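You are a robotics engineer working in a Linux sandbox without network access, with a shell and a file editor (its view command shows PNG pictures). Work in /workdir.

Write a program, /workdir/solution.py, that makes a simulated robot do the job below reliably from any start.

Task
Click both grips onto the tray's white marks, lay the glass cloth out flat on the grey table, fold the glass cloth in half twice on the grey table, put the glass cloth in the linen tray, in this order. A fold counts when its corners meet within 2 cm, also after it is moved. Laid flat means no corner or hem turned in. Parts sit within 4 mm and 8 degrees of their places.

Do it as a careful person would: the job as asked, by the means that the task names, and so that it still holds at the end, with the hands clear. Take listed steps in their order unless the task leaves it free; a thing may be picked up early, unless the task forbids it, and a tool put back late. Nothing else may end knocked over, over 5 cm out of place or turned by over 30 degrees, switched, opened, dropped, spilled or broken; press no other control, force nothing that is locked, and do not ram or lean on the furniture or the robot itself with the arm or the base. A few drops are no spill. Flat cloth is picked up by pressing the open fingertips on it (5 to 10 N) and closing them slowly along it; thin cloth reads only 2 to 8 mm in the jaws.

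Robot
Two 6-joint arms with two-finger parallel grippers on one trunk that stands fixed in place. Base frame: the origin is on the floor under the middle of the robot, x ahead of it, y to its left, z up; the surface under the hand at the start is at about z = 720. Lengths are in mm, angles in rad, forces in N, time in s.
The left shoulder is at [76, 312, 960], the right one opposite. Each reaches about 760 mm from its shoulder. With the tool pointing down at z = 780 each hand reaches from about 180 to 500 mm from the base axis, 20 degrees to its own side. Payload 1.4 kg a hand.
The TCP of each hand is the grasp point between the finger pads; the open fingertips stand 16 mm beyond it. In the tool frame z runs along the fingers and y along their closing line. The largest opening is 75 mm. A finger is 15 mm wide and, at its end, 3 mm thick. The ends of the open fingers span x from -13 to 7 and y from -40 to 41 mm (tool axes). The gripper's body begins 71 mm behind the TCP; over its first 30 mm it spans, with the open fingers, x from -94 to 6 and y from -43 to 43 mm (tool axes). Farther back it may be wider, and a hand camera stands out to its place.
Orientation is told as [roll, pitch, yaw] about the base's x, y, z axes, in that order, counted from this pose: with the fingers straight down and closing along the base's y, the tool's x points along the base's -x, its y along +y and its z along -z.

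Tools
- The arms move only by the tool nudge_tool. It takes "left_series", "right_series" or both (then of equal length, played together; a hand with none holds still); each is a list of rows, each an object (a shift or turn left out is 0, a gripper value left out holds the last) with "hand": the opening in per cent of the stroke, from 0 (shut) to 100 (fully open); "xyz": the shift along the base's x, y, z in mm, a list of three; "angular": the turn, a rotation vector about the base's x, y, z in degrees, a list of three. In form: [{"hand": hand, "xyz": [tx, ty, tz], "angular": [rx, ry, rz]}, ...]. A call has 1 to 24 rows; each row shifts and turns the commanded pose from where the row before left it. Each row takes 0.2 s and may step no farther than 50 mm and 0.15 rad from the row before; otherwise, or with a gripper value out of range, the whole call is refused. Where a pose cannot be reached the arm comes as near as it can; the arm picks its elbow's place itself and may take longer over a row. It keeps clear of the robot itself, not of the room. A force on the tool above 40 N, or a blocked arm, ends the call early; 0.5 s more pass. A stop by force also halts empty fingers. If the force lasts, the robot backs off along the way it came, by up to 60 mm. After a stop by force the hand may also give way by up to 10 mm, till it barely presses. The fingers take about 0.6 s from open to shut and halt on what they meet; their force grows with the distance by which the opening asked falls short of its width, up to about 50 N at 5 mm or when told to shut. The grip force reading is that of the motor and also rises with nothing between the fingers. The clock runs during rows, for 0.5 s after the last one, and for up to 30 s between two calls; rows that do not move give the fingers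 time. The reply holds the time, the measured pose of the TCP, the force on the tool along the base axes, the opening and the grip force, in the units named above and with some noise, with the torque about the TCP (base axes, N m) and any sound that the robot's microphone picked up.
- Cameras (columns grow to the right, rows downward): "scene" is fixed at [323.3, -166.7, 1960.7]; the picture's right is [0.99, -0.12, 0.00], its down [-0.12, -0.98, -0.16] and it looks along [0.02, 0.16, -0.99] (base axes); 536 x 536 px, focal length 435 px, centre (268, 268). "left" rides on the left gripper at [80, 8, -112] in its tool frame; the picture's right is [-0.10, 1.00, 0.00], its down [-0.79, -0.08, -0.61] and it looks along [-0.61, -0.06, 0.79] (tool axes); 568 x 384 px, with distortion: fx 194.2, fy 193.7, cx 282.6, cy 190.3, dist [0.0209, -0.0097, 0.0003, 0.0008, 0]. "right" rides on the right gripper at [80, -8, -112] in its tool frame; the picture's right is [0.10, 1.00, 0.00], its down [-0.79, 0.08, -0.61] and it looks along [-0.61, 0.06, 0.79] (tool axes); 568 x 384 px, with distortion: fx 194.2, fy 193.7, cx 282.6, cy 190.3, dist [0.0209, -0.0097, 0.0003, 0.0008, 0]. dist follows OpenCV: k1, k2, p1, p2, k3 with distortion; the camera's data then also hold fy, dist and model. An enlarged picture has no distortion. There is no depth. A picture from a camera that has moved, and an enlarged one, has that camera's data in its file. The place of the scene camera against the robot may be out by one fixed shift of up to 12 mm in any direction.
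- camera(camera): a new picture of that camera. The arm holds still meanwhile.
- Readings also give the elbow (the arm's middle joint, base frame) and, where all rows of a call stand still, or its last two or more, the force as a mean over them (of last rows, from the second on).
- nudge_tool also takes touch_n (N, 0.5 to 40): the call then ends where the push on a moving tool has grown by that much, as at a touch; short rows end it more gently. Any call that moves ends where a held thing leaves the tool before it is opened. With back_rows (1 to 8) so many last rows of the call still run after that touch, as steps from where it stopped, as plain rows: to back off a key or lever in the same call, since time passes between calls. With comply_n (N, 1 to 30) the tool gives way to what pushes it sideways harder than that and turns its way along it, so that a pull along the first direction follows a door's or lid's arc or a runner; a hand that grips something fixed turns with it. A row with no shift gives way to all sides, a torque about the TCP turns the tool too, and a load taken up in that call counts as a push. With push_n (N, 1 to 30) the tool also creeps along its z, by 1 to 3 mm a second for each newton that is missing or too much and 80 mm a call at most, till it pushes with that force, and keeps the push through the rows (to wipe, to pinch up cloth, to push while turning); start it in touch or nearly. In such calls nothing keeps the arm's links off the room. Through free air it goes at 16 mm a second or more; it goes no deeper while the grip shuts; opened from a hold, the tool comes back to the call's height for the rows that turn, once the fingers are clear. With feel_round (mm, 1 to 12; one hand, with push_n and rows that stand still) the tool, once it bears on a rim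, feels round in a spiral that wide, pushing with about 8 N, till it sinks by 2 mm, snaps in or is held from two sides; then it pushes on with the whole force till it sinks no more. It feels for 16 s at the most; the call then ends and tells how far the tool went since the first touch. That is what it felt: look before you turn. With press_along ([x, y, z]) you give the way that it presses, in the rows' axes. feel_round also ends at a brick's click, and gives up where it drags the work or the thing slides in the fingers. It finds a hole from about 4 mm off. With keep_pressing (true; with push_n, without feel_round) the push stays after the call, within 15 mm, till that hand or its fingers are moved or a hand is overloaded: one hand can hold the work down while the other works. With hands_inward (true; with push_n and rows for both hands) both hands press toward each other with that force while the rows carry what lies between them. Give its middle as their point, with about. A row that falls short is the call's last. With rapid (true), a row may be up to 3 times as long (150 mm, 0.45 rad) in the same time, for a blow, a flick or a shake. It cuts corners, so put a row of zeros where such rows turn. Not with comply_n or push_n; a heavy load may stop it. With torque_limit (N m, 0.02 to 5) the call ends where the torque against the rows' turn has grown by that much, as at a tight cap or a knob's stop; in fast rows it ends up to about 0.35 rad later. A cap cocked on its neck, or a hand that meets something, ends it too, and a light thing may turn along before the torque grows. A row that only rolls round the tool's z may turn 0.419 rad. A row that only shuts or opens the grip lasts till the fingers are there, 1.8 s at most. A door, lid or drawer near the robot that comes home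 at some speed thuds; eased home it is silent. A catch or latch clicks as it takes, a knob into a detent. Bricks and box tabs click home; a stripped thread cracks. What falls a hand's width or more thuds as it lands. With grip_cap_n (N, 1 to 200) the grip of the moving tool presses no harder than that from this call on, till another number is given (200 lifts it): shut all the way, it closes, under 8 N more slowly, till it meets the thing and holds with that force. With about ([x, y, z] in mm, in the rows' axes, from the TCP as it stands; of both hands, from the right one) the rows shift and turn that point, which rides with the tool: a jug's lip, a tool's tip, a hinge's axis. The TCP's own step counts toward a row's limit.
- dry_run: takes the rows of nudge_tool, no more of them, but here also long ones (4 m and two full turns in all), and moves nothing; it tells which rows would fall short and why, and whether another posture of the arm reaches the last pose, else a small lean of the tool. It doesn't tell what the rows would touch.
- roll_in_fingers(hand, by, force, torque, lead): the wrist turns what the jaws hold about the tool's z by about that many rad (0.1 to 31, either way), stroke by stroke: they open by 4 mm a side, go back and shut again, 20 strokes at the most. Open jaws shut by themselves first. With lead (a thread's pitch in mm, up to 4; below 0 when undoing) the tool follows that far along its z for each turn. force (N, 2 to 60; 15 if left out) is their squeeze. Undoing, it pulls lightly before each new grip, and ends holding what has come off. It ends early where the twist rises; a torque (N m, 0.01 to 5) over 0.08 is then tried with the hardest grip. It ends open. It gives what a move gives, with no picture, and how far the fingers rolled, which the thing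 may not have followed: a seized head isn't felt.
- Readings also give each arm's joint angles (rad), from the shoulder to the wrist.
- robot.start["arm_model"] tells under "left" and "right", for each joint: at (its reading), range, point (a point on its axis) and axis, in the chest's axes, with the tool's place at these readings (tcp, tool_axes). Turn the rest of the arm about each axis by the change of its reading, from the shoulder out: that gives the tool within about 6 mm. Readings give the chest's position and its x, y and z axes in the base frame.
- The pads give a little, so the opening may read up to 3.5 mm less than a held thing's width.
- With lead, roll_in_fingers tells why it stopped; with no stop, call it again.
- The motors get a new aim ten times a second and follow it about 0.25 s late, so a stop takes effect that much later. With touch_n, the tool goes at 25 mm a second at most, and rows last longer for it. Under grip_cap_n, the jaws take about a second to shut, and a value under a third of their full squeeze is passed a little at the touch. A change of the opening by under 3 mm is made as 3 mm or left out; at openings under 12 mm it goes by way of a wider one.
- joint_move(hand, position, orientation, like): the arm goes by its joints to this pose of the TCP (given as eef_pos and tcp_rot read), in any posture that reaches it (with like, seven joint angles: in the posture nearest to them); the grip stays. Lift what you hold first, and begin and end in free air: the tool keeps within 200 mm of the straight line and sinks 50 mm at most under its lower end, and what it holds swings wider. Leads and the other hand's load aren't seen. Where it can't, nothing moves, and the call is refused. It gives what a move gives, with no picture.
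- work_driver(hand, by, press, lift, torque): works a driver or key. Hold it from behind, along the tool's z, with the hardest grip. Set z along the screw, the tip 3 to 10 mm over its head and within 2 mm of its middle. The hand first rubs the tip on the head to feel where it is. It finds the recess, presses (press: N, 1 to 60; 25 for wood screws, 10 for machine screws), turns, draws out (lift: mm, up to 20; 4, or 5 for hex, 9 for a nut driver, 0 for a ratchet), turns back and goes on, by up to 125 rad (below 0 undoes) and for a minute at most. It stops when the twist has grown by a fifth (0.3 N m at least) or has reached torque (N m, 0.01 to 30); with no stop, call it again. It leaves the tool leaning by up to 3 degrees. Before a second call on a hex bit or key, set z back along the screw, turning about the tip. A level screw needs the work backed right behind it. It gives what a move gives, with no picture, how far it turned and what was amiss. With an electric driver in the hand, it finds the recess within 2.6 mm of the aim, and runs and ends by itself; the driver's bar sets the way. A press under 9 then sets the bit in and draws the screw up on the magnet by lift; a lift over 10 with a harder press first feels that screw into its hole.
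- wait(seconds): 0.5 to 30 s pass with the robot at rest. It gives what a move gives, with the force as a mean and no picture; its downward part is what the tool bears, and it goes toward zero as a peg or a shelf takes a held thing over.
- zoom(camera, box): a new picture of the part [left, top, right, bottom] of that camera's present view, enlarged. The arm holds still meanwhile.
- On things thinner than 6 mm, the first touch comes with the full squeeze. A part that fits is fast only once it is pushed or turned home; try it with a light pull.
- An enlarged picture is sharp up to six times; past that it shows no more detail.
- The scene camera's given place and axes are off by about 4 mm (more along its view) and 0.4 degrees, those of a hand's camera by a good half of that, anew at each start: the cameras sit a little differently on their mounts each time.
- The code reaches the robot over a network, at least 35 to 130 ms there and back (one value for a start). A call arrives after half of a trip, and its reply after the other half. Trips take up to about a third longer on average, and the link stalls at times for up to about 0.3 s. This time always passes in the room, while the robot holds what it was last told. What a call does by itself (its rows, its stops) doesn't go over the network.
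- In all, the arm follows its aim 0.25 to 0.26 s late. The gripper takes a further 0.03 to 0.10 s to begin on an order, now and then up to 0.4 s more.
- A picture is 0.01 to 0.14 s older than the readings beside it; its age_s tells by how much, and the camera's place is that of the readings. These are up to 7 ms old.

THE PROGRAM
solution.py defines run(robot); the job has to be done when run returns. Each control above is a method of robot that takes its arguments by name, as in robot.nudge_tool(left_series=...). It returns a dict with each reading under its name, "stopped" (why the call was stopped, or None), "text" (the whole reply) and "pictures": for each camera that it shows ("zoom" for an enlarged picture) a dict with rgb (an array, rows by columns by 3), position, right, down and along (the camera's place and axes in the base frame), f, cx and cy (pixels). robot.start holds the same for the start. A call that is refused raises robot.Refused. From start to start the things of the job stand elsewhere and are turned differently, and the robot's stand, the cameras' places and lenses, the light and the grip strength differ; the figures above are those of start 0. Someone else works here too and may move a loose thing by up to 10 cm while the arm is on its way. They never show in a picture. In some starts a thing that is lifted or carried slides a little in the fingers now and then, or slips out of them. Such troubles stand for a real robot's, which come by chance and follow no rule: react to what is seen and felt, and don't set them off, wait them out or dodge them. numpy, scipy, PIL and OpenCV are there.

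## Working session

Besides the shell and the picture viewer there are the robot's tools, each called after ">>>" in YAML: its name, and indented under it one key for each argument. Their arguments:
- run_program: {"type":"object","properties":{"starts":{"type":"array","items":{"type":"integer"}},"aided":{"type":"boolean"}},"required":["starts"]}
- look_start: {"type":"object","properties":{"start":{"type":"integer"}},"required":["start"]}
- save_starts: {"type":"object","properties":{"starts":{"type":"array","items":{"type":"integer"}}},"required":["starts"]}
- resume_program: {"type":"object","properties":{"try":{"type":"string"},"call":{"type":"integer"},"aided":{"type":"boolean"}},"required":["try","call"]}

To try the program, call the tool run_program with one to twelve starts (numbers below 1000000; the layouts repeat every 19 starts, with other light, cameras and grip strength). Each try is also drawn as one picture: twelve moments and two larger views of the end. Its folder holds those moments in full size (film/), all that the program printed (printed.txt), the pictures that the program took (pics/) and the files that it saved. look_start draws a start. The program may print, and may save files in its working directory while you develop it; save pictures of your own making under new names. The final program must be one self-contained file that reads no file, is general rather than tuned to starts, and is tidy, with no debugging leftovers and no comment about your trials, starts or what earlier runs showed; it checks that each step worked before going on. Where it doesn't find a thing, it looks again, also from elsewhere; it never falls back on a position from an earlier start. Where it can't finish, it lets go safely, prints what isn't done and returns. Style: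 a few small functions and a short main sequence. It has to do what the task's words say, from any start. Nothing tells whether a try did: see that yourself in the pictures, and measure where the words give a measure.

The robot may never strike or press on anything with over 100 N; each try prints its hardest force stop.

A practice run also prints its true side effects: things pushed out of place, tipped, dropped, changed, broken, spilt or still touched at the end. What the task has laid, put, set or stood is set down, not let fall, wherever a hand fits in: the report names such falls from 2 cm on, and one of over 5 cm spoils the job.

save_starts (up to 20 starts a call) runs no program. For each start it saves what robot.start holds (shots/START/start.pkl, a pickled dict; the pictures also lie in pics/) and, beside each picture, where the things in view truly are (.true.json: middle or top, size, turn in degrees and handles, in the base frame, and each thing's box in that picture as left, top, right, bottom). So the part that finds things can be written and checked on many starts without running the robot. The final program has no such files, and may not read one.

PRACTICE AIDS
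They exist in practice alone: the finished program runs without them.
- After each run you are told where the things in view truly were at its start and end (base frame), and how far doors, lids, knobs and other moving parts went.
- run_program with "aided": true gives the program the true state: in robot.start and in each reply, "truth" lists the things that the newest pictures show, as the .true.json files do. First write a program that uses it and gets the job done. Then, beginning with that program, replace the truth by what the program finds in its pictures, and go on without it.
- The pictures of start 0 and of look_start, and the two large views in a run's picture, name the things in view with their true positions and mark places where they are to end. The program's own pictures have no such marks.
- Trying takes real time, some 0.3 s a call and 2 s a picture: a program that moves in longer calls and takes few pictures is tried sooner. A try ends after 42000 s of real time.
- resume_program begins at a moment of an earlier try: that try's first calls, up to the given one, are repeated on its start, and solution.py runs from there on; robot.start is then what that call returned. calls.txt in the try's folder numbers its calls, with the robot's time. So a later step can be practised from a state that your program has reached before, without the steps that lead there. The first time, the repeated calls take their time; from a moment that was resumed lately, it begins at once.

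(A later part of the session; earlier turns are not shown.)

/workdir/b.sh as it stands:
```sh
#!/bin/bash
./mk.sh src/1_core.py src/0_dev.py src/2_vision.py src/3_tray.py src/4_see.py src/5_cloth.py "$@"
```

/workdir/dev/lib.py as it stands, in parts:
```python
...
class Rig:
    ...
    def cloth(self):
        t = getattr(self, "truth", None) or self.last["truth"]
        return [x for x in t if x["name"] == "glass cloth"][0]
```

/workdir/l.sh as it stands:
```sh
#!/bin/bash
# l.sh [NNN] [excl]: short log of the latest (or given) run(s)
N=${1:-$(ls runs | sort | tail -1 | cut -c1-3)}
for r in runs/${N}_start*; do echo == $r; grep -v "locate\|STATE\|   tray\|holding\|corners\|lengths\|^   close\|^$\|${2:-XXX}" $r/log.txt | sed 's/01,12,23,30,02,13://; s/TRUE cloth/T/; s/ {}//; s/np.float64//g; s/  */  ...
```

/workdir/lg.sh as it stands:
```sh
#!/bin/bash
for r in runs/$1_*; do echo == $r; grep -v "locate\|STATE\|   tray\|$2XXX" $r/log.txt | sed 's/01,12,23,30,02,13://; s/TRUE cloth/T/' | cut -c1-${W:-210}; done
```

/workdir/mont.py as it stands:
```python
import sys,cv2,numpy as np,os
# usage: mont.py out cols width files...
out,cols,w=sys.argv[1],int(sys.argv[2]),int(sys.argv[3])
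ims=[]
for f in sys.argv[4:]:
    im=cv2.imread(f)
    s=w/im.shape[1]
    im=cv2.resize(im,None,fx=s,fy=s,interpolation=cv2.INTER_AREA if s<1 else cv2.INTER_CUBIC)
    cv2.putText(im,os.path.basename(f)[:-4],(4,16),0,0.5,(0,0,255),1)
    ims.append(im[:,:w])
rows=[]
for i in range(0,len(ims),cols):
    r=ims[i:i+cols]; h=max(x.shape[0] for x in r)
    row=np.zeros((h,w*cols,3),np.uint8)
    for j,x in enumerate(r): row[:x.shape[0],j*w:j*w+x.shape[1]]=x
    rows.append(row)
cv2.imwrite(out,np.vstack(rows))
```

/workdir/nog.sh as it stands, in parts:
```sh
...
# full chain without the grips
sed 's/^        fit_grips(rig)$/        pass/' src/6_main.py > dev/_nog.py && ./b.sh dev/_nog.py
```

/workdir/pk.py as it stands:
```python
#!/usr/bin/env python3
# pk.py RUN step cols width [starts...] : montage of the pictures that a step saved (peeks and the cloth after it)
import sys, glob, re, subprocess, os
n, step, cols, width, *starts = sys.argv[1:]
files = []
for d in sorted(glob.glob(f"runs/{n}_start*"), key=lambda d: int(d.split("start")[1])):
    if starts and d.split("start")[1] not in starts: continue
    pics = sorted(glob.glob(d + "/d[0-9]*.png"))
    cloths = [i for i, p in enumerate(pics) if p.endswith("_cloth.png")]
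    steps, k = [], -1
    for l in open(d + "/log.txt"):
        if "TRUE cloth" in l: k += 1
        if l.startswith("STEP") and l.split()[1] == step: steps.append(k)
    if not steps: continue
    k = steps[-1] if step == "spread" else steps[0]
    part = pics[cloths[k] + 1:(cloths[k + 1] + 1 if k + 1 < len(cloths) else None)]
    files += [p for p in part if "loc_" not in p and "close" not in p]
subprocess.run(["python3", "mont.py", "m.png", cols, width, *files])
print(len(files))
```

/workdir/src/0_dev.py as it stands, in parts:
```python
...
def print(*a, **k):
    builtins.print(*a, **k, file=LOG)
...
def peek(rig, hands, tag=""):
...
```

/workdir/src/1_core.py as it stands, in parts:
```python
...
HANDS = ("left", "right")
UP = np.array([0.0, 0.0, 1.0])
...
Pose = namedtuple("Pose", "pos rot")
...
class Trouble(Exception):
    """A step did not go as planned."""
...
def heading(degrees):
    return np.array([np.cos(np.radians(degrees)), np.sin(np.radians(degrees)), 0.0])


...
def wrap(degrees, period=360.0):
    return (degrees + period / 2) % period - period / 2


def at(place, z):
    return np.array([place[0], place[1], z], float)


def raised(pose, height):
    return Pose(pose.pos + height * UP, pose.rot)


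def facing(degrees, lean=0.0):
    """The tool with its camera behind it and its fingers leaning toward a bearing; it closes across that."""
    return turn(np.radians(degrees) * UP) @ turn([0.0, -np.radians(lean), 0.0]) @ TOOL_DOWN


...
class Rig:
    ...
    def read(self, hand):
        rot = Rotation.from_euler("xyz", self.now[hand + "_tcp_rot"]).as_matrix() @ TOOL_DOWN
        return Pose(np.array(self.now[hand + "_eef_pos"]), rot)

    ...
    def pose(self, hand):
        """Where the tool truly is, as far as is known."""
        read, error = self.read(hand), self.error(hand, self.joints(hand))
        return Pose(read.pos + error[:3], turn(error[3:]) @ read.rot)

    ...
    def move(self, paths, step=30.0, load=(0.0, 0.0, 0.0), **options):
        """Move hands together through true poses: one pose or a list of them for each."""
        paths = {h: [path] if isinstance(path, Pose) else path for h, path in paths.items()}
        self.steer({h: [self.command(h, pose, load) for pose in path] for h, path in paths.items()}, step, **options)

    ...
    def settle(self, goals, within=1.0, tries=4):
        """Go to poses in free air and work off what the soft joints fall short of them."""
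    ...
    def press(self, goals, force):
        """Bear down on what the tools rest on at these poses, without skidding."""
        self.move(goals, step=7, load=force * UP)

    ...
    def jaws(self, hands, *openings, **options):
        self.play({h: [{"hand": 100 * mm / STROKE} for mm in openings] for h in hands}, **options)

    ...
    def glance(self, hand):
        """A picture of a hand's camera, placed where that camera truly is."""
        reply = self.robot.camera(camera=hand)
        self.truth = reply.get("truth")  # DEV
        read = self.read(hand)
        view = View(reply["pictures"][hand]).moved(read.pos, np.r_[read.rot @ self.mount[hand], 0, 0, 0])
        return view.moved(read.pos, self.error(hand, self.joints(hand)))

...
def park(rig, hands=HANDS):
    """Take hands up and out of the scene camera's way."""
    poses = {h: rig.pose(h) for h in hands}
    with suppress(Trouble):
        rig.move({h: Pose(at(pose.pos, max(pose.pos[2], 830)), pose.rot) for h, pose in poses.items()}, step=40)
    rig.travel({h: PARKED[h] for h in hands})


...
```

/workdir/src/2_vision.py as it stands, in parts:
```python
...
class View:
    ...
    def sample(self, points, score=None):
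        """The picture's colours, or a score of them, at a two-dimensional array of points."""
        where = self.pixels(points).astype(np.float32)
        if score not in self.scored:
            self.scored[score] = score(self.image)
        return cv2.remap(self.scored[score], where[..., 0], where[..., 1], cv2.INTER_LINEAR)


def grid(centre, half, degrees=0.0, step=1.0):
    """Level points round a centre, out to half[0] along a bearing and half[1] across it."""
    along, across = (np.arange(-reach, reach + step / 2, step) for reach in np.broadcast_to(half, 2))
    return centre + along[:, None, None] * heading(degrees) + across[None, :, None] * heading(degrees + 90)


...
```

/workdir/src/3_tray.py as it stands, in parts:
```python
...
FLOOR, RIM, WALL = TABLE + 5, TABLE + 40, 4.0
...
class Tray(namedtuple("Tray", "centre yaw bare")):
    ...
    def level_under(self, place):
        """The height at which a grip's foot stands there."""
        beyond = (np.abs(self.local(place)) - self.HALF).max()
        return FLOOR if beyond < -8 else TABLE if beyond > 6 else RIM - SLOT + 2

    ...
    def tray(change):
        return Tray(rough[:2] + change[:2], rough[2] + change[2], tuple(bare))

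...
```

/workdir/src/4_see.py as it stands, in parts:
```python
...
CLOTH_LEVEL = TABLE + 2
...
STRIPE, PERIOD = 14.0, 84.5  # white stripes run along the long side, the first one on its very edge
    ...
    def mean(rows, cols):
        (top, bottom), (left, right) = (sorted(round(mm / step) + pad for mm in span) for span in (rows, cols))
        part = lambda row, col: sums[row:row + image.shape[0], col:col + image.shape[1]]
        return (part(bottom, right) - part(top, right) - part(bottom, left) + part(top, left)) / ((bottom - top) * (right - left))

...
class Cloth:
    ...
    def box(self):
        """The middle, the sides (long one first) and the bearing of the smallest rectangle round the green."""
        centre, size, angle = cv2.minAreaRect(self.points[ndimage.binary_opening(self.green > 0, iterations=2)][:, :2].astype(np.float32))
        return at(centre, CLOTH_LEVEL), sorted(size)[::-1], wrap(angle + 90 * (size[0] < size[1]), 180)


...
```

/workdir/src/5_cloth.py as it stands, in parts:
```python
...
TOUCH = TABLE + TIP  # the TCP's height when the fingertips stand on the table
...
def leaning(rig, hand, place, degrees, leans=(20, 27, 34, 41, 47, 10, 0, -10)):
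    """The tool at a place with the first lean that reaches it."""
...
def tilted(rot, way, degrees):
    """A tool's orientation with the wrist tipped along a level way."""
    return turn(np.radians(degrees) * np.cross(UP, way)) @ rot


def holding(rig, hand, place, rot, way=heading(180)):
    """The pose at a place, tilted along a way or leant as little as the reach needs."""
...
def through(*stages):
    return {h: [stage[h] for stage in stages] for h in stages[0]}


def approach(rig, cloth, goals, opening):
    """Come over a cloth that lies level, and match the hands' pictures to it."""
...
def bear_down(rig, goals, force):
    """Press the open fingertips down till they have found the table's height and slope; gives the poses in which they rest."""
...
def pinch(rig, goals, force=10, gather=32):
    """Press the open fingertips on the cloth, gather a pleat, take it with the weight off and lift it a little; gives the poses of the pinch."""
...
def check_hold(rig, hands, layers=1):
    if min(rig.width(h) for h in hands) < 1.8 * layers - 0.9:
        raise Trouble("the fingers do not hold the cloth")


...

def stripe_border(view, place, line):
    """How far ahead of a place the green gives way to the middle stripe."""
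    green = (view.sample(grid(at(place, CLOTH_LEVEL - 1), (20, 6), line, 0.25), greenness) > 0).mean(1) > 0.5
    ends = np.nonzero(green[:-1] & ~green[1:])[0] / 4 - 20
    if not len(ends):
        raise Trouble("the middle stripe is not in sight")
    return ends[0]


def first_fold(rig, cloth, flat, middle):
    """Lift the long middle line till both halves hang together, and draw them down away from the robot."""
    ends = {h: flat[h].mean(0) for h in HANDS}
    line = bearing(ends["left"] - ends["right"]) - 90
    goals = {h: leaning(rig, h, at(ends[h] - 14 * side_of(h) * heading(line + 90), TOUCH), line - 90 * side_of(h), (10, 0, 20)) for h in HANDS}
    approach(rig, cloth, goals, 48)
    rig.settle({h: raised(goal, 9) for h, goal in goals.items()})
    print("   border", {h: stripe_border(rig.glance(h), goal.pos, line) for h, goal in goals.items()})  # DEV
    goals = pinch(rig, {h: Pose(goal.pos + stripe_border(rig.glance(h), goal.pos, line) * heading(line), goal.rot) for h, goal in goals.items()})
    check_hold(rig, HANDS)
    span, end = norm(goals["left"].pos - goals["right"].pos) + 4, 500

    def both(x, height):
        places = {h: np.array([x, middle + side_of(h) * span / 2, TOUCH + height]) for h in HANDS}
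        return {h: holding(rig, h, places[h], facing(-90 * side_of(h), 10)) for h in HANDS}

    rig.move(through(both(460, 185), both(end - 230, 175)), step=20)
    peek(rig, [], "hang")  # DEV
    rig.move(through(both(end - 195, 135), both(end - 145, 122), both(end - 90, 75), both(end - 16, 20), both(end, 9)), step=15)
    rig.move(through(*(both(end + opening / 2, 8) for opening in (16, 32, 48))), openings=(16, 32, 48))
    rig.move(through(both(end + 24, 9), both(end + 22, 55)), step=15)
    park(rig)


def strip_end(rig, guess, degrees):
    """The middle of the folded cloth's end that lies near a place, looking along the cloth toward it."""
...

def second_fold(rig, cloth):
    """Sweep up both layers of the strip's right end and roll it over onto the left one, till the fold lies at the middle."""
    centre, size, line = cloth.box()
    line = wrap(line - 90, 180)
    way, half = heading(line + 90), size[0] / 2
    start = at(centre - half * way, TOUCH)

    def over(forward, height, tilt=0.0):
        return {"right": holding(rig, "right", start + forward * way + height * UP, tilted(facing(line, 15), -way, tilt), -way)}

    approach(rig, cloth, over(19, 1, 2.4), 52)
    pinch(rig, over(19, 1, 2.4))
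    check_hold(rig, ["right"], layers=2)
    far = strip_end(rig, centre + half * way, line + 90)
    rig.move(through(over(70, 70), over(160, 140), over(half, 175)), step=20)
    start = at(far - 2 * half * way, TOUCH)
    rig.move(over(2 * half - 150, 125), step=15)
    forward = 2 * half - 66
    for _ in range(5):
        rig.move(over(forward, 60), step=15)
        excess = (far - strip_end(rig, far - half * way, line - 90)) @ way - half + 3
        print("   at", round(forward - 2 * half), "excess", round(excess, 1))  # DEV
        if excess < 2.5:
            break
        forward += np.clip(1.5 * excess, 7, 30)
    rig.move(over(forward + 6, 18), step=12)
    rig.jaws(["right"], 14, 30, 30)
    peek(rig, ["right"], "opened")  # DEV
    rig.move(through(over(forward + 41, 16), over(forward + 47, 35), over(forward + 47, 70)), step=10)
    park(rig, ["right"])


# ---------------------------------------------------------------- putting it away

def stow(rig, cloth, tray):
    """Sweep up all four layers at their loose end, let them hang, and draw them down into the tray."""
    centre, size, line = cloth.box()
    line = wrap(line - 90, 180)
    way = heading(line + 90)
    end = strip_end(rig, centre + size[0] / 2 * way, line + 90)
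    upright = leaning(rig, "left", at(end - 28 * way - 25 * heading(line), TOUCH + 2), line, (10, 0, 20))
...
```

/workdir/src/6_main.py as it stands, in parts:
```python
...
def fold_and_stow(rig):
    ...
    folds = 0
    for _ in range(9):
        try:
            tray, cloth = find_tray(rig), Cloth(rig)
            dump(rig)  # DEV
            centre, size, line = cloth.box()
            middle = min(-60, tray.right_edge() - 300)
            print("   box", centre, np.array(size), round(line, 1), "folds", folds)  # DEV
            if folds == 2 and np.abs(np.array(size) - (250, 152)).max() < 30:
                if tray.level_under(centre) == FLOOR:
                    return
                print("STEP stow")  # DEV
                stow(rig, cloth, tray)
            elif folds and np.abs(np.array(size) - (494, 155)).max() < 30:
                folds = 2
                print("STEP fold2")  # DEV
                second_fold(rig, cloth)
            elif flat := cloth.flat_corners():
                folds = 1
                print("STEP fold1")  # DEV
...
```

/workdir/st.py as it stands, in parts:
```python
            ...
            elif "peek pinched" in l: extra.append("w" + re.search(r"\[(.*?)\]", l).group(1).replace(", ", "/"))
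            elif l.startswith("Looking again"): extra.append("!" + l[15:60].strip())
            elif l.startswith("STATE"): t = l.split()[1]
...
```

```bash
cd /workdir && ./l.sh; cat sh.sh; ./sh.sh 3 520 > /dev/null
```

```text
== runs/108_start0
 T [[342, 63, 722], [350, 59, 721], [357, 51, 744], [351, 53, 743]] 0.25 744.0 [ 9. 25.3 6.4 24.9 29.2 22.8]
 end [-1 -1 -2 -3 -4 -6 -6 -7 -8 -8]
 felt [((3.5), (-0.07))] [8.5] [array([ 0.6, -1.3, -0.2])]
 felt [((0.6), (0.12))] [11.5] [array([ 0.3, 0.1, -0.2])]
 peek down [[375, -3, 740]] c0 [342 63 722] 0-3 [ -9 8 -18] 1-2 [ -7 10 -21] 0-1 [-7 3 1] 3-2 [-5 5 -2]
 peek ironed [[376, 7, 742]] c0 [339 55 723] 0-3 [-6 4 -1] 1-2 [-5 1 -5] 0-1 [-8 4 2] 3-2 [-7 1 -2]
 note: 244.6 ['stopped in row 4 (left hand): the held thing left the tool; the commanded pose is now the measured one']
 peek gathered [[377, 11, 745]] c0 [340 54 723] 0-3 [-14 7 -15] 1-2 [-12 2 -15] 0-1 [-7 3 2] 3-2 [-5 -2 2]
 peek up [[374, 12, 775]] c0 [339 57 723] 0-3 [-7 5 -6] 1-2 [-6 -1 -9] 0-1 [-7 4 2] 3-2 [-6 -2 -1]
 T [[339, 57, 723], [346, 53, 721], [352, 54, 730], [346, 52, 729]] 0.26 739.0 [ 8.3 10.9 6.4 10.5 15.1 8.1]
 box (array([426.1, -65.7, 722. ]), [250.38023376464844, 156.76564025878906], 88.7862777709961)
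#!/bin/bash
R=$(ls runs | tail -1 | cut -c1-3); ./lg.sh $R "holding\|corners\|$3"; python3 mont.py m.png ${1:-5} ${2:-320} $(ls runs/${R}_*/d*peek.png 2>/dev/null) $(ls runs/${R}_*/d*cloth.png | tail -1)
```

View /workdir/m.png

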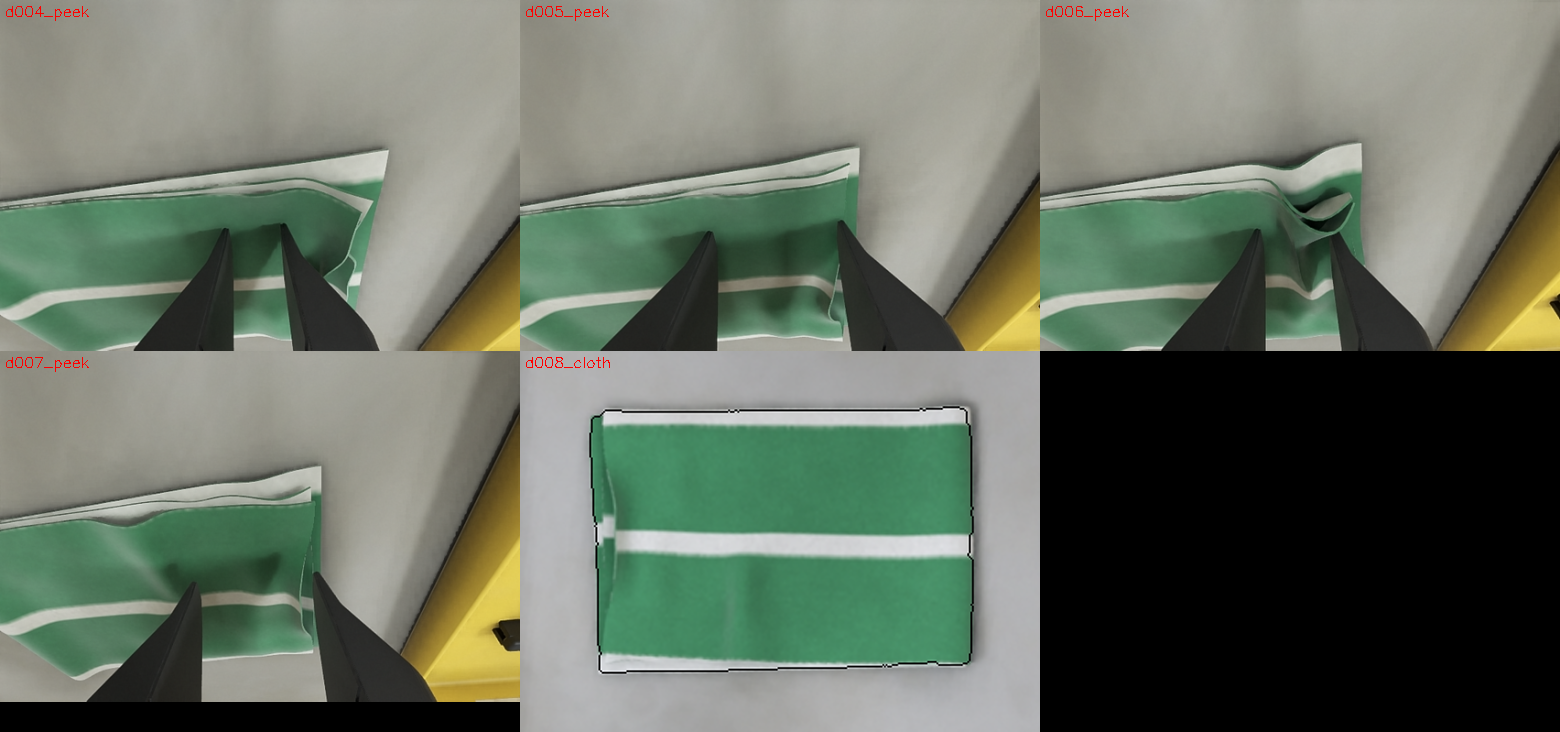

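>>> resume_program:
  try: "100_start0"
  call: 194
  aided: true

```text
start 0: the program ran to its end; ended at 254 s after 31 calls; force stops 0; side effects: none; picture: runs/109_start0/film.png
truly, at the start (base frame, mm): linen tray middle [442.0, 261.0, 740.0], turned -90.0 degrees; tray grip middle [393.0, 281.0, 736.0], turned -90.0 degrees; tray grip middle [492.0, 241.0, 736.0], turned -90.0 degrees; glass cloth middle [489.0, -268.0, 738.0], its own corners [[434.0, -154.0, 721.0], [576.0, -178.0, 721.0], [482.0, -300.0, 743.0], [325.0, -360.0, 722.0]], 30% lying open; grey table top [597.0, -61.0, 720.0], turned -90.0 degrees; linen tray top [442.0, 261.0, 725.0], turned 0.0 degrees
truly, at the end (base frame, mm): linen tray middle [442.0, 261.0, 740.0], turned -90.0 degrees; tray grip middle [393.0, 281.0, 736.0], turned -90.0 degrees; tray grip middle [492.0, 241.0, 736.0], turned -90.0 degrees; glass cloth middle [425.0, -64.0, 724.0], its own corners [[340.0, 59.0, 722.0], [346.0, 56.0, 721.0], [358.0, 51.0, 727.0], [353.0, 51.0, 725.0]], 27% lying open; grey table top [597.0, -61.0, 720.0], turned -90.0 degrees; linen tray top [442.0, 261.0, 725.0], turned 0.0 degrees
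```

```bash
cd /workdir; cat > s.sh <<'EOF'
#!/bin/bash
# s.sh [cols] [width]: short log and montage of the latest run
R=$(ls runs | sort | tail -1 | cut -c1-3); ./l.sh $R "felt\|  end \|note\|box\|shut"; python3 mont.py m.png ${1:-5} ${2:-320} $(ls runs/${R}_*/d*peek.png 2>/dev/null) $(ls runs/${R}_*/d*cloth.png | tail -1)
EOF
chmod +x s.sh; ./s.sh 3 440
```

```text
== runs/109_start0
 T [[342, 62, 722], [350, 59, 721], [362, 47, 743], [359, 51, 740]] 0.26 744.0 [ 8.6 27.8 5.8 27.1 32.6 22.5]
 peek down [[376, -1, 740]] c0 [342 63 722] 0-3 [-15 7 -4] 1-2 [-11 9 -11] 0-1 [-7 3 1] 3-2 [-3 5 -6]
 peek ironed [[377, 9, 741]] c0 [339 55 723] 0-3 [-14 7 -1] 1-2 [-11 7 -6] 0-1 [-8 3 2] 3-2 [-5 3 -3]
 peek gathered [[375, 8, 739]] c0 [341 46 721] 0-3 [-12 11 -4] 1-2 [-13 0 -13] 0-1 [-5 8 0] 3-2 [-6 -3 -9]
 peek up [[375, 16, 779]] c0 [340 59 722] 0-3 [-13 8 -3] 1-2 [-12 5 -6] 0-1 [-6 3 1] 3-2 [-5 0 -2]
 T [[340, 59, 722], [346, 56, 721], [358, 51, 727], [353, 51, 725]] 0.27 737.0 [ 6.8 14.3 5.4 15.6 20.3 9.5]
```

View /workdir/m.png

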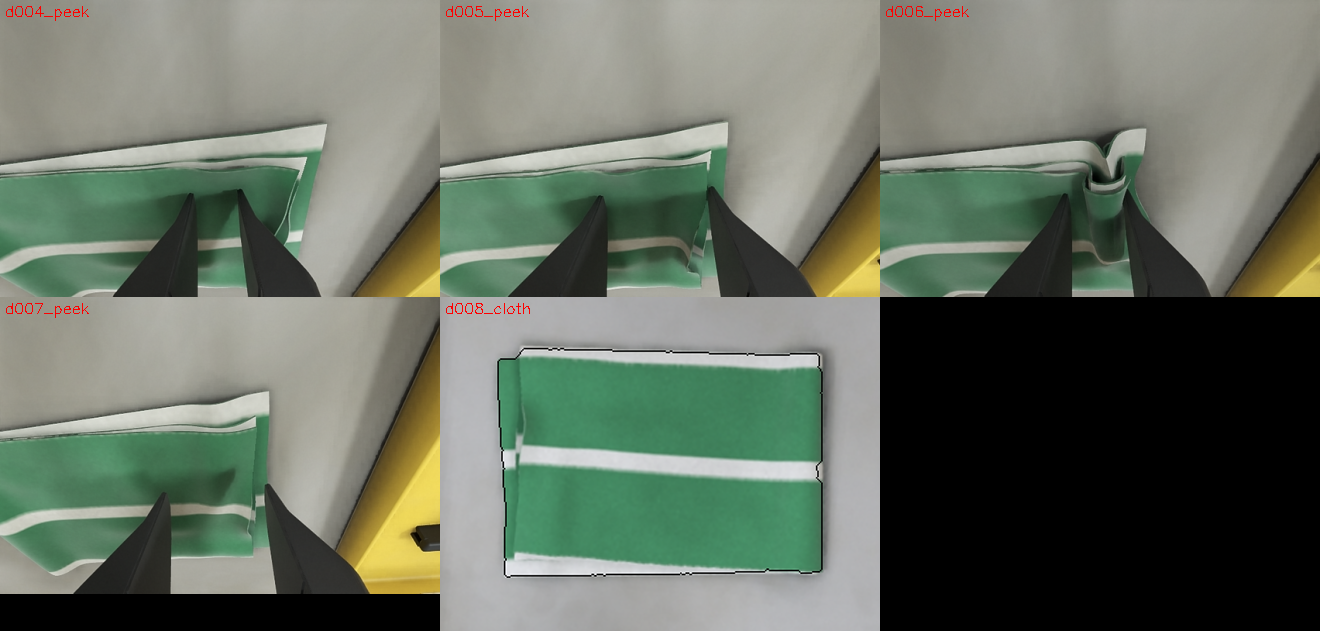

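```bash
cd /workdir && cp -r src src_old6 && python3 - <<'EOF'
import re
p='src/5_cloth.py'; s=open(p).read()
a=s.index("def stripe_border"); b=s.index("def first_fold")
s=s[:a]+'''def stripe_border(view, place, line, reach=20):
    """The point near a place where, going along a bearing, the green gives way to a stripe."""
    points = grid(at(place, CLOTH_LEVEL - 1), (reach, 6), line, 0.25)
    green = (view.sample(points, greenness) > 0).mean(1) > 0.5
    ends = np.nonzero(green[:-1] & ~green[1:])[0]
    if not len(ends):
        raise Trouble("a stripe is not in sight")
    return points[ends[0], 24]


def lopsidedness(rig, hand, line):
    """How much more cloth lies beyond a pinch of the middle line than before it."""
    view, place = rig.glance(hand), rig.pose(hand).pos
    far, near = (stripe_border(view, place + 55 * heading(way), way, 35) for way in (line, line + 180))
    print("      lopsided", hand, round((far - place) @ heading(line), 1), round((near - place) @ heading(line), 1))  # DEV
    return (far + near - 2 * place) @ heading(line) - STRIPE


'''+s[b:]
s=s.replace('''    print("   border", {h: stripe_border(rig.glance(h), goal.pos, line) for h, goal in goals.items()})  # DEV
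    goals = pinch(rig, {h: Pose(goal.pos + stripe_border(rig.glance(h), goal.pos, line) * heading(line), goal.rot) for h, goal in goals.items()})
    check_hold(rig, HANDS)
''','''    goals = pinch(rig, {h: Pose(at(stripe_border(rig.glance(h), goal.pos, line), TOUCH), goal.rot) for h, goal in goals.items()})
    check_hold(rig, HANDS)
    with suppress(Trouble): print("   LOPSIDED", [round(lopsidedness(rig, h, line), 1) for h in HANDS])  # DEV
''')
a=s.index("def second_fold"); b=s.index("# ---------------------------------------------------------------- putting it away")
s=s[:a]+'''def second_fold(rig, cloth):
    """Sweep up both layers of the strip's right end and roll it over onto the left one, till the fold lies at the middle."""
    centre, size, line = cloth.box()
    line = wrap(line - 90, 180)
    way, across, half = heading(line + 90), heading(line), size[0] / 2
    start = at(centre - half * way, TOUCH)

    def over(forward, height, tilt=0.0):
        return {"right": holding(rig, "right", start + forward * way + height * UP, tilted(facing(line, 15), -way, tilt), -way)}

    def stripe_at(forward):
        return (stripe_border(rig.glance("right"), start + forward * way, line, 35) - rig.pose("right").pos) @ across

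    approach(rig, cloth, over(19, 1, 2.4), 52)
    rig.settle(over(19, 9, 2.4))
    stripe = stripe_at(25) + rig.pose("right").pos @ across
    stripe -= pinch(rig, over(19, 1, 2.4))["right"].pos @ across
    check_hold(rig, ["right"], layers=2)
    far = strip_end(rig, centre + half * way, line + 90)
    rig.move(through(over(70, 70), over(160, 140), over(half, 175)), step=20)
    start = at(far - 2 * half * way, TOUCH)
    rig.move(over(2 * half - 150, 125), step=15)
    forward = 2 * half - 66
    for _ in range(5):
        aside = stripe_at(2 * half - 20) - stripe
        start = start + ((rig.pose("right").pos - start) @ across + aside) * across
        rig.move(over(forward, 60), step=15)
        excess = (far - strip_end(rig, far - half * way, line - 90)) @ way - half + 3
        print("   at", round(forward - 2 * half), "excess", round(excess, 1), "aside", round(aside, 1), "stripe", round(stripe, 1))  # DEV
        if excess < 2.5:
            break
        forward += np.clip(1.5 * excess, 7, 30)
    start = start + (stripe_at(2 * half - 20) - stripe) * across
    rig.move(over(forward + 6, 18), step=12)
    print("   aside", round(stripe_at(2 * half - 15) - stripe, 1))  # DEV
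    rig.jaws(["right"], 14, 30, 30)
    peek(rig, ["right"], "opened")  # DEV
    rig.move(through(over(forward + 41, 16), over(forward + 47, 35), over(forward + 47, 70)), step=10)
    park(rig, ["right"])


def uncurl(rig, cloth):
    """Pin the packet with one finger, stroke its curled corners down with the other, and bend them the other way."""
    centre, size, line = cloth.box()
    line = wrap(line - 90, 180)
    way = heading(line + 90)
    end = strip_end(rig, centre + size[0] / 2 * way, line + 90)
    pin = leaning(rig, "left", at(end - 75 * way - 55 * heading(line), TOUCH + 4), line, (15, 20, 27, 10))

    def opened(opening, lift=0.0):
        return {"left": Pose(pin.pos + opening / 2 * way + lift / 2 * UP, tilted(pin.rot, -way, np.degrees(lift / opening)))}

    def stroke(openings, force, lift=0.0):
        with suppress(Trouble):
            rig.move(through(*(opened(opening, lift * min(1, opening / 25 - 0.6)) for opening in openings)), load=force * UP, openings=openings)

    approach(rig, cloth, opened(26), 26)
    pin = Pose(bear_down(rig, opened(26), 8)["left"].pos - 13 * way, pin.rot)
    stroke(np.linspace(26, 62, 6), 6, lift=3.5)
    with suppress(Trouble):
        rig.press(opened(62), 11)
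    stroke((55, 48, 41, 34), 11)
    peek(rig, ["left"], "gathered")  # DEV
    stroke((42, 50, 58), 7)
    rig.move({"left": [raised(rig.pose("left"), height) for height in (0, 45)]}, step=12)
    peek(rig, ["left"], "up")  # DEV
    park(rig, ["left"])


'''+s[b:]
open(p,'w').write(s)
p='src/6_main.py'; s=open(p).read()
s=s.replace('''            if folds == 2 and np.abs(np.array(size) - (250, 152)).max() < 30:
                if tray.level_under(centre) == FLOOR:
                    return
''','''            if folds >= 2 and np.abs(np.array(size) - (250, 152)).max() < 30:
                if tray.level_under(centre) == FLOOR:
                    return
                if folds == 2:
                    folds = 3
                    print("STEP uncurl")  # DEV
                    uncurl(rig, cloth)
                    continue
''')
open(p,'w').write(s)
p='st.py'; s=open(p).read()
s=s.replace('''            elif l.startswith("Looking again")''','''            elif "LOPSIDED" in l: extra.append("lop" + "/".join(re.findall(r"-?\\d+\\.\\d", l.replace("float64", ""))))
            elif l.startswith("Looking again")''')
open(p,'w').write(s)
EOF
./b.sh src/6_main.py
```

```text
built
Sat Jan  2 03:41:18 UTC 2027
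```

>>> run_program:
  starts: [40,41,42,43,44,45,46,47]
  aided: true

```text
start 40: the program ran to its end; ended at 309 s after 288 calls; force stops 0; side effects: none; picture: runs/110_start40/film.png
truly, at the start (base frame, mm): linen tray middle [405.0, 291.0, 740.0], turned -80.0 degrees; tray grip middle [352.0, 303.0, 736.0], turned -80.0 degrees; tray grip middle [457.0, 280.0, 736.0], turned -80.0 degrees; glass cloth middle [439.0, -218.0, 738.0], its own corners [[384.0, -104.0, 721.0], [526.0, -128.0, 721.0], [432.0, -250.0, 743.0], [275.0, -310.0, 722.0]], 30% lying open; grey table top [547.0, -11.0, 720.0], turned -90.0 degrees; linen tray top [405.0, 291.0, 725.0], turned 10.0 degrees
truly, at the end (base frame, mm): linen tray middle [407.0, 293.0, 740.0], turned -79.0 degrees; tray grip middle [246.0, 263.0, 759.0], turned -79.0 degrees; tray grip middle [567.0, 323.0, 759.0], turned -80.0 degrees; glass cloth middle [444.0, -151.0, 722.0], its own corners [[303.0, 104.0, 721.0], [599.0, 87.0, 721.0], [592.0, -407.0, 721.0], [276.0, -377.0, 721.0]], 93% lying open; grey table top [547.0, -11.0, 720.0], turned -90.0 degrees; linen tray top [407.0, 293.0, 725.0], turned 11.0 degrees
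FAILED the cloth is not folded in the tray

start 41: the program ran to its end; ended at 478 s after 481 calls; force stops 0; side effects: none; picture: runs/110_start41/film.png
truly, at the start (base frame, mm): linen tray middle [454.0, 299.0, 740.0], turned -93.0 degrees; tray grip middle [405.0, 321.0, 736.0], turned -93.0 degrees; tray grip middle [503.0, 276.0, 736.0], turned -93.0 degrees; glass cloth middle [489.0, -218.0, 738.0], its own corners [[434.0, -104.0, 721.0], [576.0, -128.0, 721.0], [482.0, -250.0, 743.0], [325.0, -310.0, 722.0]], 30% lying open; grey table top [597.0, -11.0, 720.0], turned -90.0 degrees; linen tray top [454.0, 299.0, 725.0], turned -3.0 degrees
truly, at the end (base frame, mm): linen tray middle [448.0, 301.0, 740.0], turned -92.0 degrees; tray grip middle [285.0, 307.0, 759.0], turned -92.0 degrees; tray grip middle [611.0, 295.0, 759.0], turned -93.0 degrees; glass cloth middle [461.0, 308.0, 731.0], its own corners [[335.0, 236.0, 726.0], [347.0, 232.0, 726.0], [337.0, 246.0, 732.0], [335.0, 241.0, 728.0]], 25% lying open; grey table top [597.0, -11.0, 720.0], turned -90.0 degrees; linen tray top [448.0, 301.0, 725.0], turned -2.0 degrees

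start 42: the program ran to its end; ended at 423 s after 411 calls; force stops 0; side effects: none; picture: runs/110_start42/film.png
truly, at the start (base frame, mm): linen tray middle [390.0, 259.0, 740.0], turned -89.0 degrees; tray grip middle [339.0, 278.0, 736.0], turned -89.0 degrees; tray grip middle [440.0, 240.0, 736.0], turned -89.0 degrees; glass cloth middle [439.0, -268.0, 738.0], its own corners [[384.0, -154.0, 721.0], [526.0, -178.0, 721.0], [432.0, -300.0, 743.0], [275.0, -360.0, 722.0]], 30% lying open; grey table top [547.0, -61.0, 720.0], turned -90.0 degrees; linen tray top [390.0, 259.0, 725.0], turned 1.0 degrees
truly, at the end (base frame, mm): linen tray middle [399.0, 262.0, 740.0], turned -88.0 degrees; tray grip middle [236.0, 257.0, 759.0], turned -88.0 degrees; tray grip middle [562.0, 268.0, 759.0], turned -88.0 degrees; glass cloth middle [413.0, 258.0, 730.0], its own corners [[289.0, 189.0, 736.0], [301.0, 200.0, 734.0], [296.0, 184.0, 743.0], [289.0, 185.0, 737.0]], 25% lying open; grey table top [547.0, -61.0, 720.0], turned -90.0 degrees; linen tray top [399.0, 262.0, 725.0], turned 2.0 degrees

start 43: the program ran to its end; ended at 392 s after 397 calls; force stops 0; side effects: none; picture: runs/110_start43/film.png
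truly, at the start (base frame, mm): linen tray middle [447.0, 250.0, 740.0], turned -99.0 degrees; tray grip middle [401.0, 278.0, 736.0], turned -99.0 degrees; tray grip middle [493.0, 222.0, 736.0], turned -99.0 degrees; glass cloth middle [489.0, -268.0, 738.0], its own corners [[434.0, -154.0, 721.0], [576.0, -178.0, 721.0], [482.0, -300.0, 743.0], [325.0, -360.0, 722.0]], 30% lying open; grey table top [597.0, -61.0, 720.0], turned -90.0 degrees; linen tray top [447.0, 250.0, 725.0], turned -9.0 degrees
truly, at the end (base frame, mm): linen tray middle [447.0, 253.0, 740.0], turned -99.0 degrees; tray grip middle [285.0, 277.0, 759.0], turned -99.0 degrees; tray grip middle [608.0, 228.0, 759.0], turned -99.0 degrees; glass cloth middle [449.0, 254.0, 735.0], its own corners [[329.0, 187.0, 726.0], [348.0, 187.0, 726.0], [323.0, 207.0, 731.0], [323.0, 202.0, 726.0]], 24% lying open; grey table top [597.0, -61.0, 720.0], turned -90.0 degrees; linen tray top [447.0, 253.0, 725.0], turned -9.0 degrees

start 44: the program ran to its end; ended at 549 s after 556 calls; force stops 0; side effects: none; picture: runs/110_start44/film.png
truly, at the start (base frame, mm): linen tray middle [392.0, 369.0, 740.0], turned -91.0 degrees; tray grip middle [343.0, 390.0, 736.0], turned -91.0 degrees; tray grip middle [442.0, 348.0, 736.0], turned -91.0 degrees; glass cloth middle [439.0, -168.0, 738.0], its own corners [[384.0, -54.0, 721.0], [526.0, -78.0, 721.0], [432.0, -200.0, 743.0], [275.0, -260.0, 722.0]], 30% lying open; grey table top [547.0, 39.0, 720.0], turned -90.0 degrees; linen tray top [392.0, 369.0, 725.0], turned -1.0 degrees
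truly, at the end (base frame, mm): linen tray middle [403.0, 370.0, 740.0], turned -89.0 degrees; tray grip middle [240.0, 367.0, 759.0], turned -89.0 degrees; tray grip middle [566.0, 374.0, 759.0], turned -88.0 degrees; glass cloth middle [407.0, 369.0, 732.0], its own corners [[285.0, 297.0, 726.0], [291.0, 304.0, 726.0], [277.0, 317.0, 734.0], [282.0, 304.0, 728.0]], 25% lying open; grey table top [547.0, 39.0, 720.0], turned -90.0 degrees; linen tray top [403.0, 370.0, 725.0], turned 1.0 degrees

start 45: the program ran to its end; ended at 876 s after 822 calls; force stops 0; side effects: none; picture: runs/110_start45/film.png
truly, at the start (base frame, mm): linen tray middle [392.0, 319.0, 740.0], turned -91.0 degrees; tray grip middle [343.0, 340.0, 736.0], turned -91.0 degrees; tray grip middle [442.0, 298.0, 736.0], turned -91.0 degrees; glass cloth middle [439.0, -218.0, 738.0], its own corners [[384.0, -104.0, 721.0], [526.0, -128.0, 721.0], [432.0, -250.0, 743.0], [275.0, -310.0, 722.0]], 30% lying open; grey table top [547.0, -11.0, 720.0], turned -90.0 degrees; linen tray top [392.0, 319.0, 725.0], turned -1.0 degrees
truly, at the end (base frame, mm): linen tray middle [401.0, 320.0, 740.0], turned -90.0 degrees; tray grip middle [238.0, 320.0, 759.0], turned -91.0 degrees; tray grip middle [564.0, 320.0, 759.0], turned -90.0 degrees; glass cloth middle [458.0, -101.0, 721.0], its own corners [[285.0, 143.0, 721.0], [616.0, 147.0, 721.0], [625.0, -347.0, 721.0], [292.0, -348.0, 722.0]], 99% lying open; grey table top [547.0, -11.0, 720.0], turned -90.0 degrees; linen tray top [401.0, 320.0, 725.0], turned 0.0 degrees
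FAILED the cloth is not folded in the tray

start 46: the program ran to its end; ended at 285 s after 283 calls; force stops 0; side effects: none; picture: runs/110_start46/film.png
truly, at the start (base frame, mm): linen tray middle [446.0, 254.0, 740.0], turned -87.0 degrees; tray grip middle [395.0, 271.0, 736.0], turned -87.0 degrees; tray grip middle [497.0, 237.0, 736.0], turned -87.0 degrees; glass cloth middle [489.0, -268.0, 738.0], its own corners [[434.0, -154.0, 721.0], [576.0, -178.0, 721.0], [482.0, -300.0, 743.0], [325.0, -360.0, 722.0]], 30% lying open; grey table top [597.0, -61.0, 720.0], turned -90.0 degrees; linen tray top [446.0, 254.0, 725.0], turned 3.0 degrees
truly, at the end (base frame, mm): linen tray middle [441.0, 252.0, 740.0], turned -87.0 degrees; tray grip middle [278.0, 242.0, 759.0], turned -87.0 degrees; tray grip middle [604.0, 262.0, 759.0], turned -86.0 degrees; glass cloth middle [453.0, -171.0, 722.0], its own corners [[300.0, 77.0, 722.0], [595.0, 75.0, 721.0], [617.0, -419.0, 721.0], [283.0, -410.0, 721.0]], 95% lying open; grey table top [597.0, -61.0, 720.0], turned -90.0 degrees; linen tray top [441.0, 252.0, 725.0], turned 3.0 degrees
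FAILED the cloth is not folded in the tray

start 47: the program ran to its end; ended at 413 s after 393 calls; force stops 0; side effects: none; picture: runs/110_start47/film.png
truly, at the start (base frame, mm): linen tray middle [505.0, 218.0, 740.0], turned -92.0 degrees; tray grip middle [456.0, 240.0, 736.0], turned -92.0 degrees; tray grip middle [555.0, 196.0, 736.0], turned -92.0 degrees; glass cloth middle [539.0, -318.0, 738.0], its own corners [[484.0, -204.0, 721.0], [626.0, -228.0, 721.0], [532.0, -350.0, 743.0], [375.0, -410.0, 722.0]], 30% lying open; grey table top [647.0, -111.0, 720.0], turned -90.0 degrees; linen tray top [505.0, 218.0, 725.0], turned -2.0 degrees
truly, at the end (base frame, mm): linen tray middle [508.0, 219.0, 740.0], turned -91.0 degrees; tray grip middle [345.0, 222.0, 759.0], turned -91.0 degrees; tray grip middle [671.0, 217.0, 759.0], turned -91.0 degrees; glass cloth middle [516.0, 226.0, 730.0], its own corners [[401.0, 142.0, 730.0], [417.0, 165.0, 726.0], [401.0, 153.0, 739.0], [401.0, 147.0, 737.0]], 25% lying open; grey table top [647.0, -111.0, 720.0], turned -90.0 degrees; linen tray top [508.0, 219.0, 725.0], turned -1.0 degrees
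```

```bash
cd /workdir && ./st.py 110
```

```text
110_start40 t 301.9 grips ; spread 0.42 h61 ; spread w2.4 w2.1 0.96 h14 ; fold1 w2.1/0.0 !the fingers do not hold the cloth. [-296,17,0][-316,30,0] 296/317
110_start41 t 476.9 grips ; spread 0.42 h57 ; spread w2.2 w2.6 !stopped in row 1 (right hand): the held thing 0.98 h17 ; spread w2.6 w2.6 1.0 h7 ; fold1 w2.6/2.2 lop-0.5/-4.2 [-4,0,2][-7,2,5] 4/9 ; fold2 w3.8 [-8,5,-2][-11,7,-8] 10/15|5/9|18/6 ; uncurl [-7,4,-1][-9,5,-5] 8/11|5/7|15/5 ; stow w5.1 [0,-5,-2][10,-14,-6] 5/18|13/7|12/15
110_start42 t 421.9 grips ; spread 0.41 h63 ; spread w1.9 w2.2 0.98 h8 ; fold1 w2.2/2.2 lop-0.5/-4.0 [-18,12,4][-8,1,1] 22/8 ; fold2 w4.8 [6,7,-6][21,1,-8] 11/22|23/8|15/27 ; uncurl [5,6,-4][20,-6,-15] 9/26|26/13|17/28 ; stow w5.2 [0,4,-1][5,16,-9] 4/19|16/9|11/19
110_start43 t 391.4 grips ; spread 0.43 h52 ; spread w1.9 w2.6 0.98 h8 ; fold1 w2.2/2.2 lop1.3/0.7 [-9,-2,0][-6,2,0] 9/6 ; fold2 w5.6 [-14,-1,-10][-13,5,-13] 17/19|8/9|25/13 ; uncurl [-15,-1,-7][-12,1,-11] 17/16|8/7|22/11 ; stow w6.4 [6,-15,0][25,-20,-5] 16/32|19/7|21/29
110_start44 t 548.8 grips ; spread 0.4 h63 ; spread w2.1 w2.6 0.93 h23 ; spread w3.0 w2.7 0.93 h19 ; spread w2.3 w2.0 1.0 h7 ; fold1 w2.2/2.2 lop-1.3/-1.8 [-9,2,0][-7,3,1] 9/8 ; fold2 w4.8 [-7,4,-6][-6,4,-10] 10/12|9/9|19/7 ; uncurl [-7,4,-2][-6,-1,-5] 8/8|9/9|16/4 ; stow w5.9 [3,-7,-2][14,-13,-8] 8/21|9/15|23/9
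110_start45 t 781.9 grips ; spread 0.41 h62 ; spread w0.4 w2.3 w2.8 0.97 h13 ; spread w2.2 w2.5 0.99 h8 ; spread w2.3 w2.2 1.0 h7 ; spread w2.3 w2.5 0.99 h7 ; spread w2.8 w2.2 1.0 h8 ; spread w2.8 w2.6 1.0 h8 ; spread w2.3 w2.2 0.99 h9 ; spread w2.8 w2.6 ?
110_start46 t 278.2 grips ; spread 0.42 h63 ; spread w2.2 w2.2 0.97 h15 ; fold1 w2.2/0.0 !the fingers do not hold the cloth. [-295,2,1][-334,9,0] 295/334
110_start47 t 412.2 grips ; spread 0.41 h54 ; spread w2.4 w2.0 0.98 h8 ; fold1 w2.8/2.1 lop5.0/2.2 [-34,38,0][-4,5,1] 51/6 ; fold2 w3.9 [-8,7,-13][24,-25,-14] 17/37|51/6|21/42 ; uncurl [-7,5,-5][26,-32,-8] 10/42|53/5|15/45 ; stow w5.7 [0,-5,-7][16,12,-13] 9/24|28/6|14/26
```

```bash
cd /workdir; grep "flat?\|corners" runs/110_start45/log.txt | sed 's/np.True_/T/g; s/np.False_/F/g' | cut -c1-260 | tail -8; grep -h "aside" runs/110_start4[1-7]/log.txt | tr '\n' ';' | sed 's/  */ /g'; ./pk.py 110 fold1 8 240 40 42 46 47 43
```

```text
   flat? [492.1 250.  496.4 329.1] [552.  590.2] 0.891
   corners [(1.0, [294, -340], 0, 'right', True), (1.0, [544, -337], -180, 'left', False), (0.98, [628, -149], -180, 'left', False), (0.96, [286, 151], 0, 'left', True), (0.96, [615, 154], -174, 'right', False), (0.66, [382, 166], -90, 'right', True)]
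   corners [(1.0, [613, 154], -174, 'right', False), (0.97, [546, -338], -180, 'left', False), (0.95, [279, 142], 6, 'left', True), (0.94, [295, -345], 0, 'right', True), (0.93, [628, -150], -180, 'left', False), (0.73, [376, 161], -84, 'right', True), (0.61, 
   flat? [488.5 250.7 497.7 333.4] [550.5 592. ] 0.894
   corners [(1.0, [613, 154], -174, 'right', False), (0.97, [546, -338], -180, 'left', False), (0.95, [279, 142], 6, 'left', True), (0.94, [295, -345], 0, 'right', True), (0.93, [628, -150], -180, 'left', False), (0.73, [376, 161], -84, 'right', True), (0.61, 
   corners [(0.96, [615, 152], -174, 'right', False), (0.95, [294, -338], 0, 'right', True), (0.94, [288, 149], 0, 'left', True), (0.92, [627, -148], -180, 'left', False), (0.87, [543, -340], -180, 'left', False), (0.73, [382, 165], -90, 'right', True)]
   flat? [488.  384.  301.3 326.9] [452.1 586.4] 0.886
   corners [(0.96, [615, 152], -174, 'right', False), (0.95, [294, -338], 0, 'right', True), (0.94, [288, 149], 0, 'left', True), (0.92, [627, -148], -180, 'left', False), (0.87, [543, -340], -180, 'left', False), (0.73, [382, 165], -90, 'right', True)]
 at -66 excess 7.0 aside -2.1 stripe -2.7; at -56 excess 0.0 aside -1.0 stripe -2.7; aside -2.2; at -66 excess 2.0 aside -10.7 stripe 5.6; aside 3.6; at -66 excess 16.0 aside 2.7 stripe -5.3; at -42 excess 2.0 aside -7.3 stripe -5.3; aside -4.3; at -66 excess 10.0 aside -4.2 stripe -2.9; at -51 excess 1.0 aside 1.3 stripe -2.9; aside -0.3; at -66 excess 15.0 aside 2.2 stripe 1.8; at -44 excess 1.0 aside -4.4 stripe 1.8; aside -1.4;38
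```

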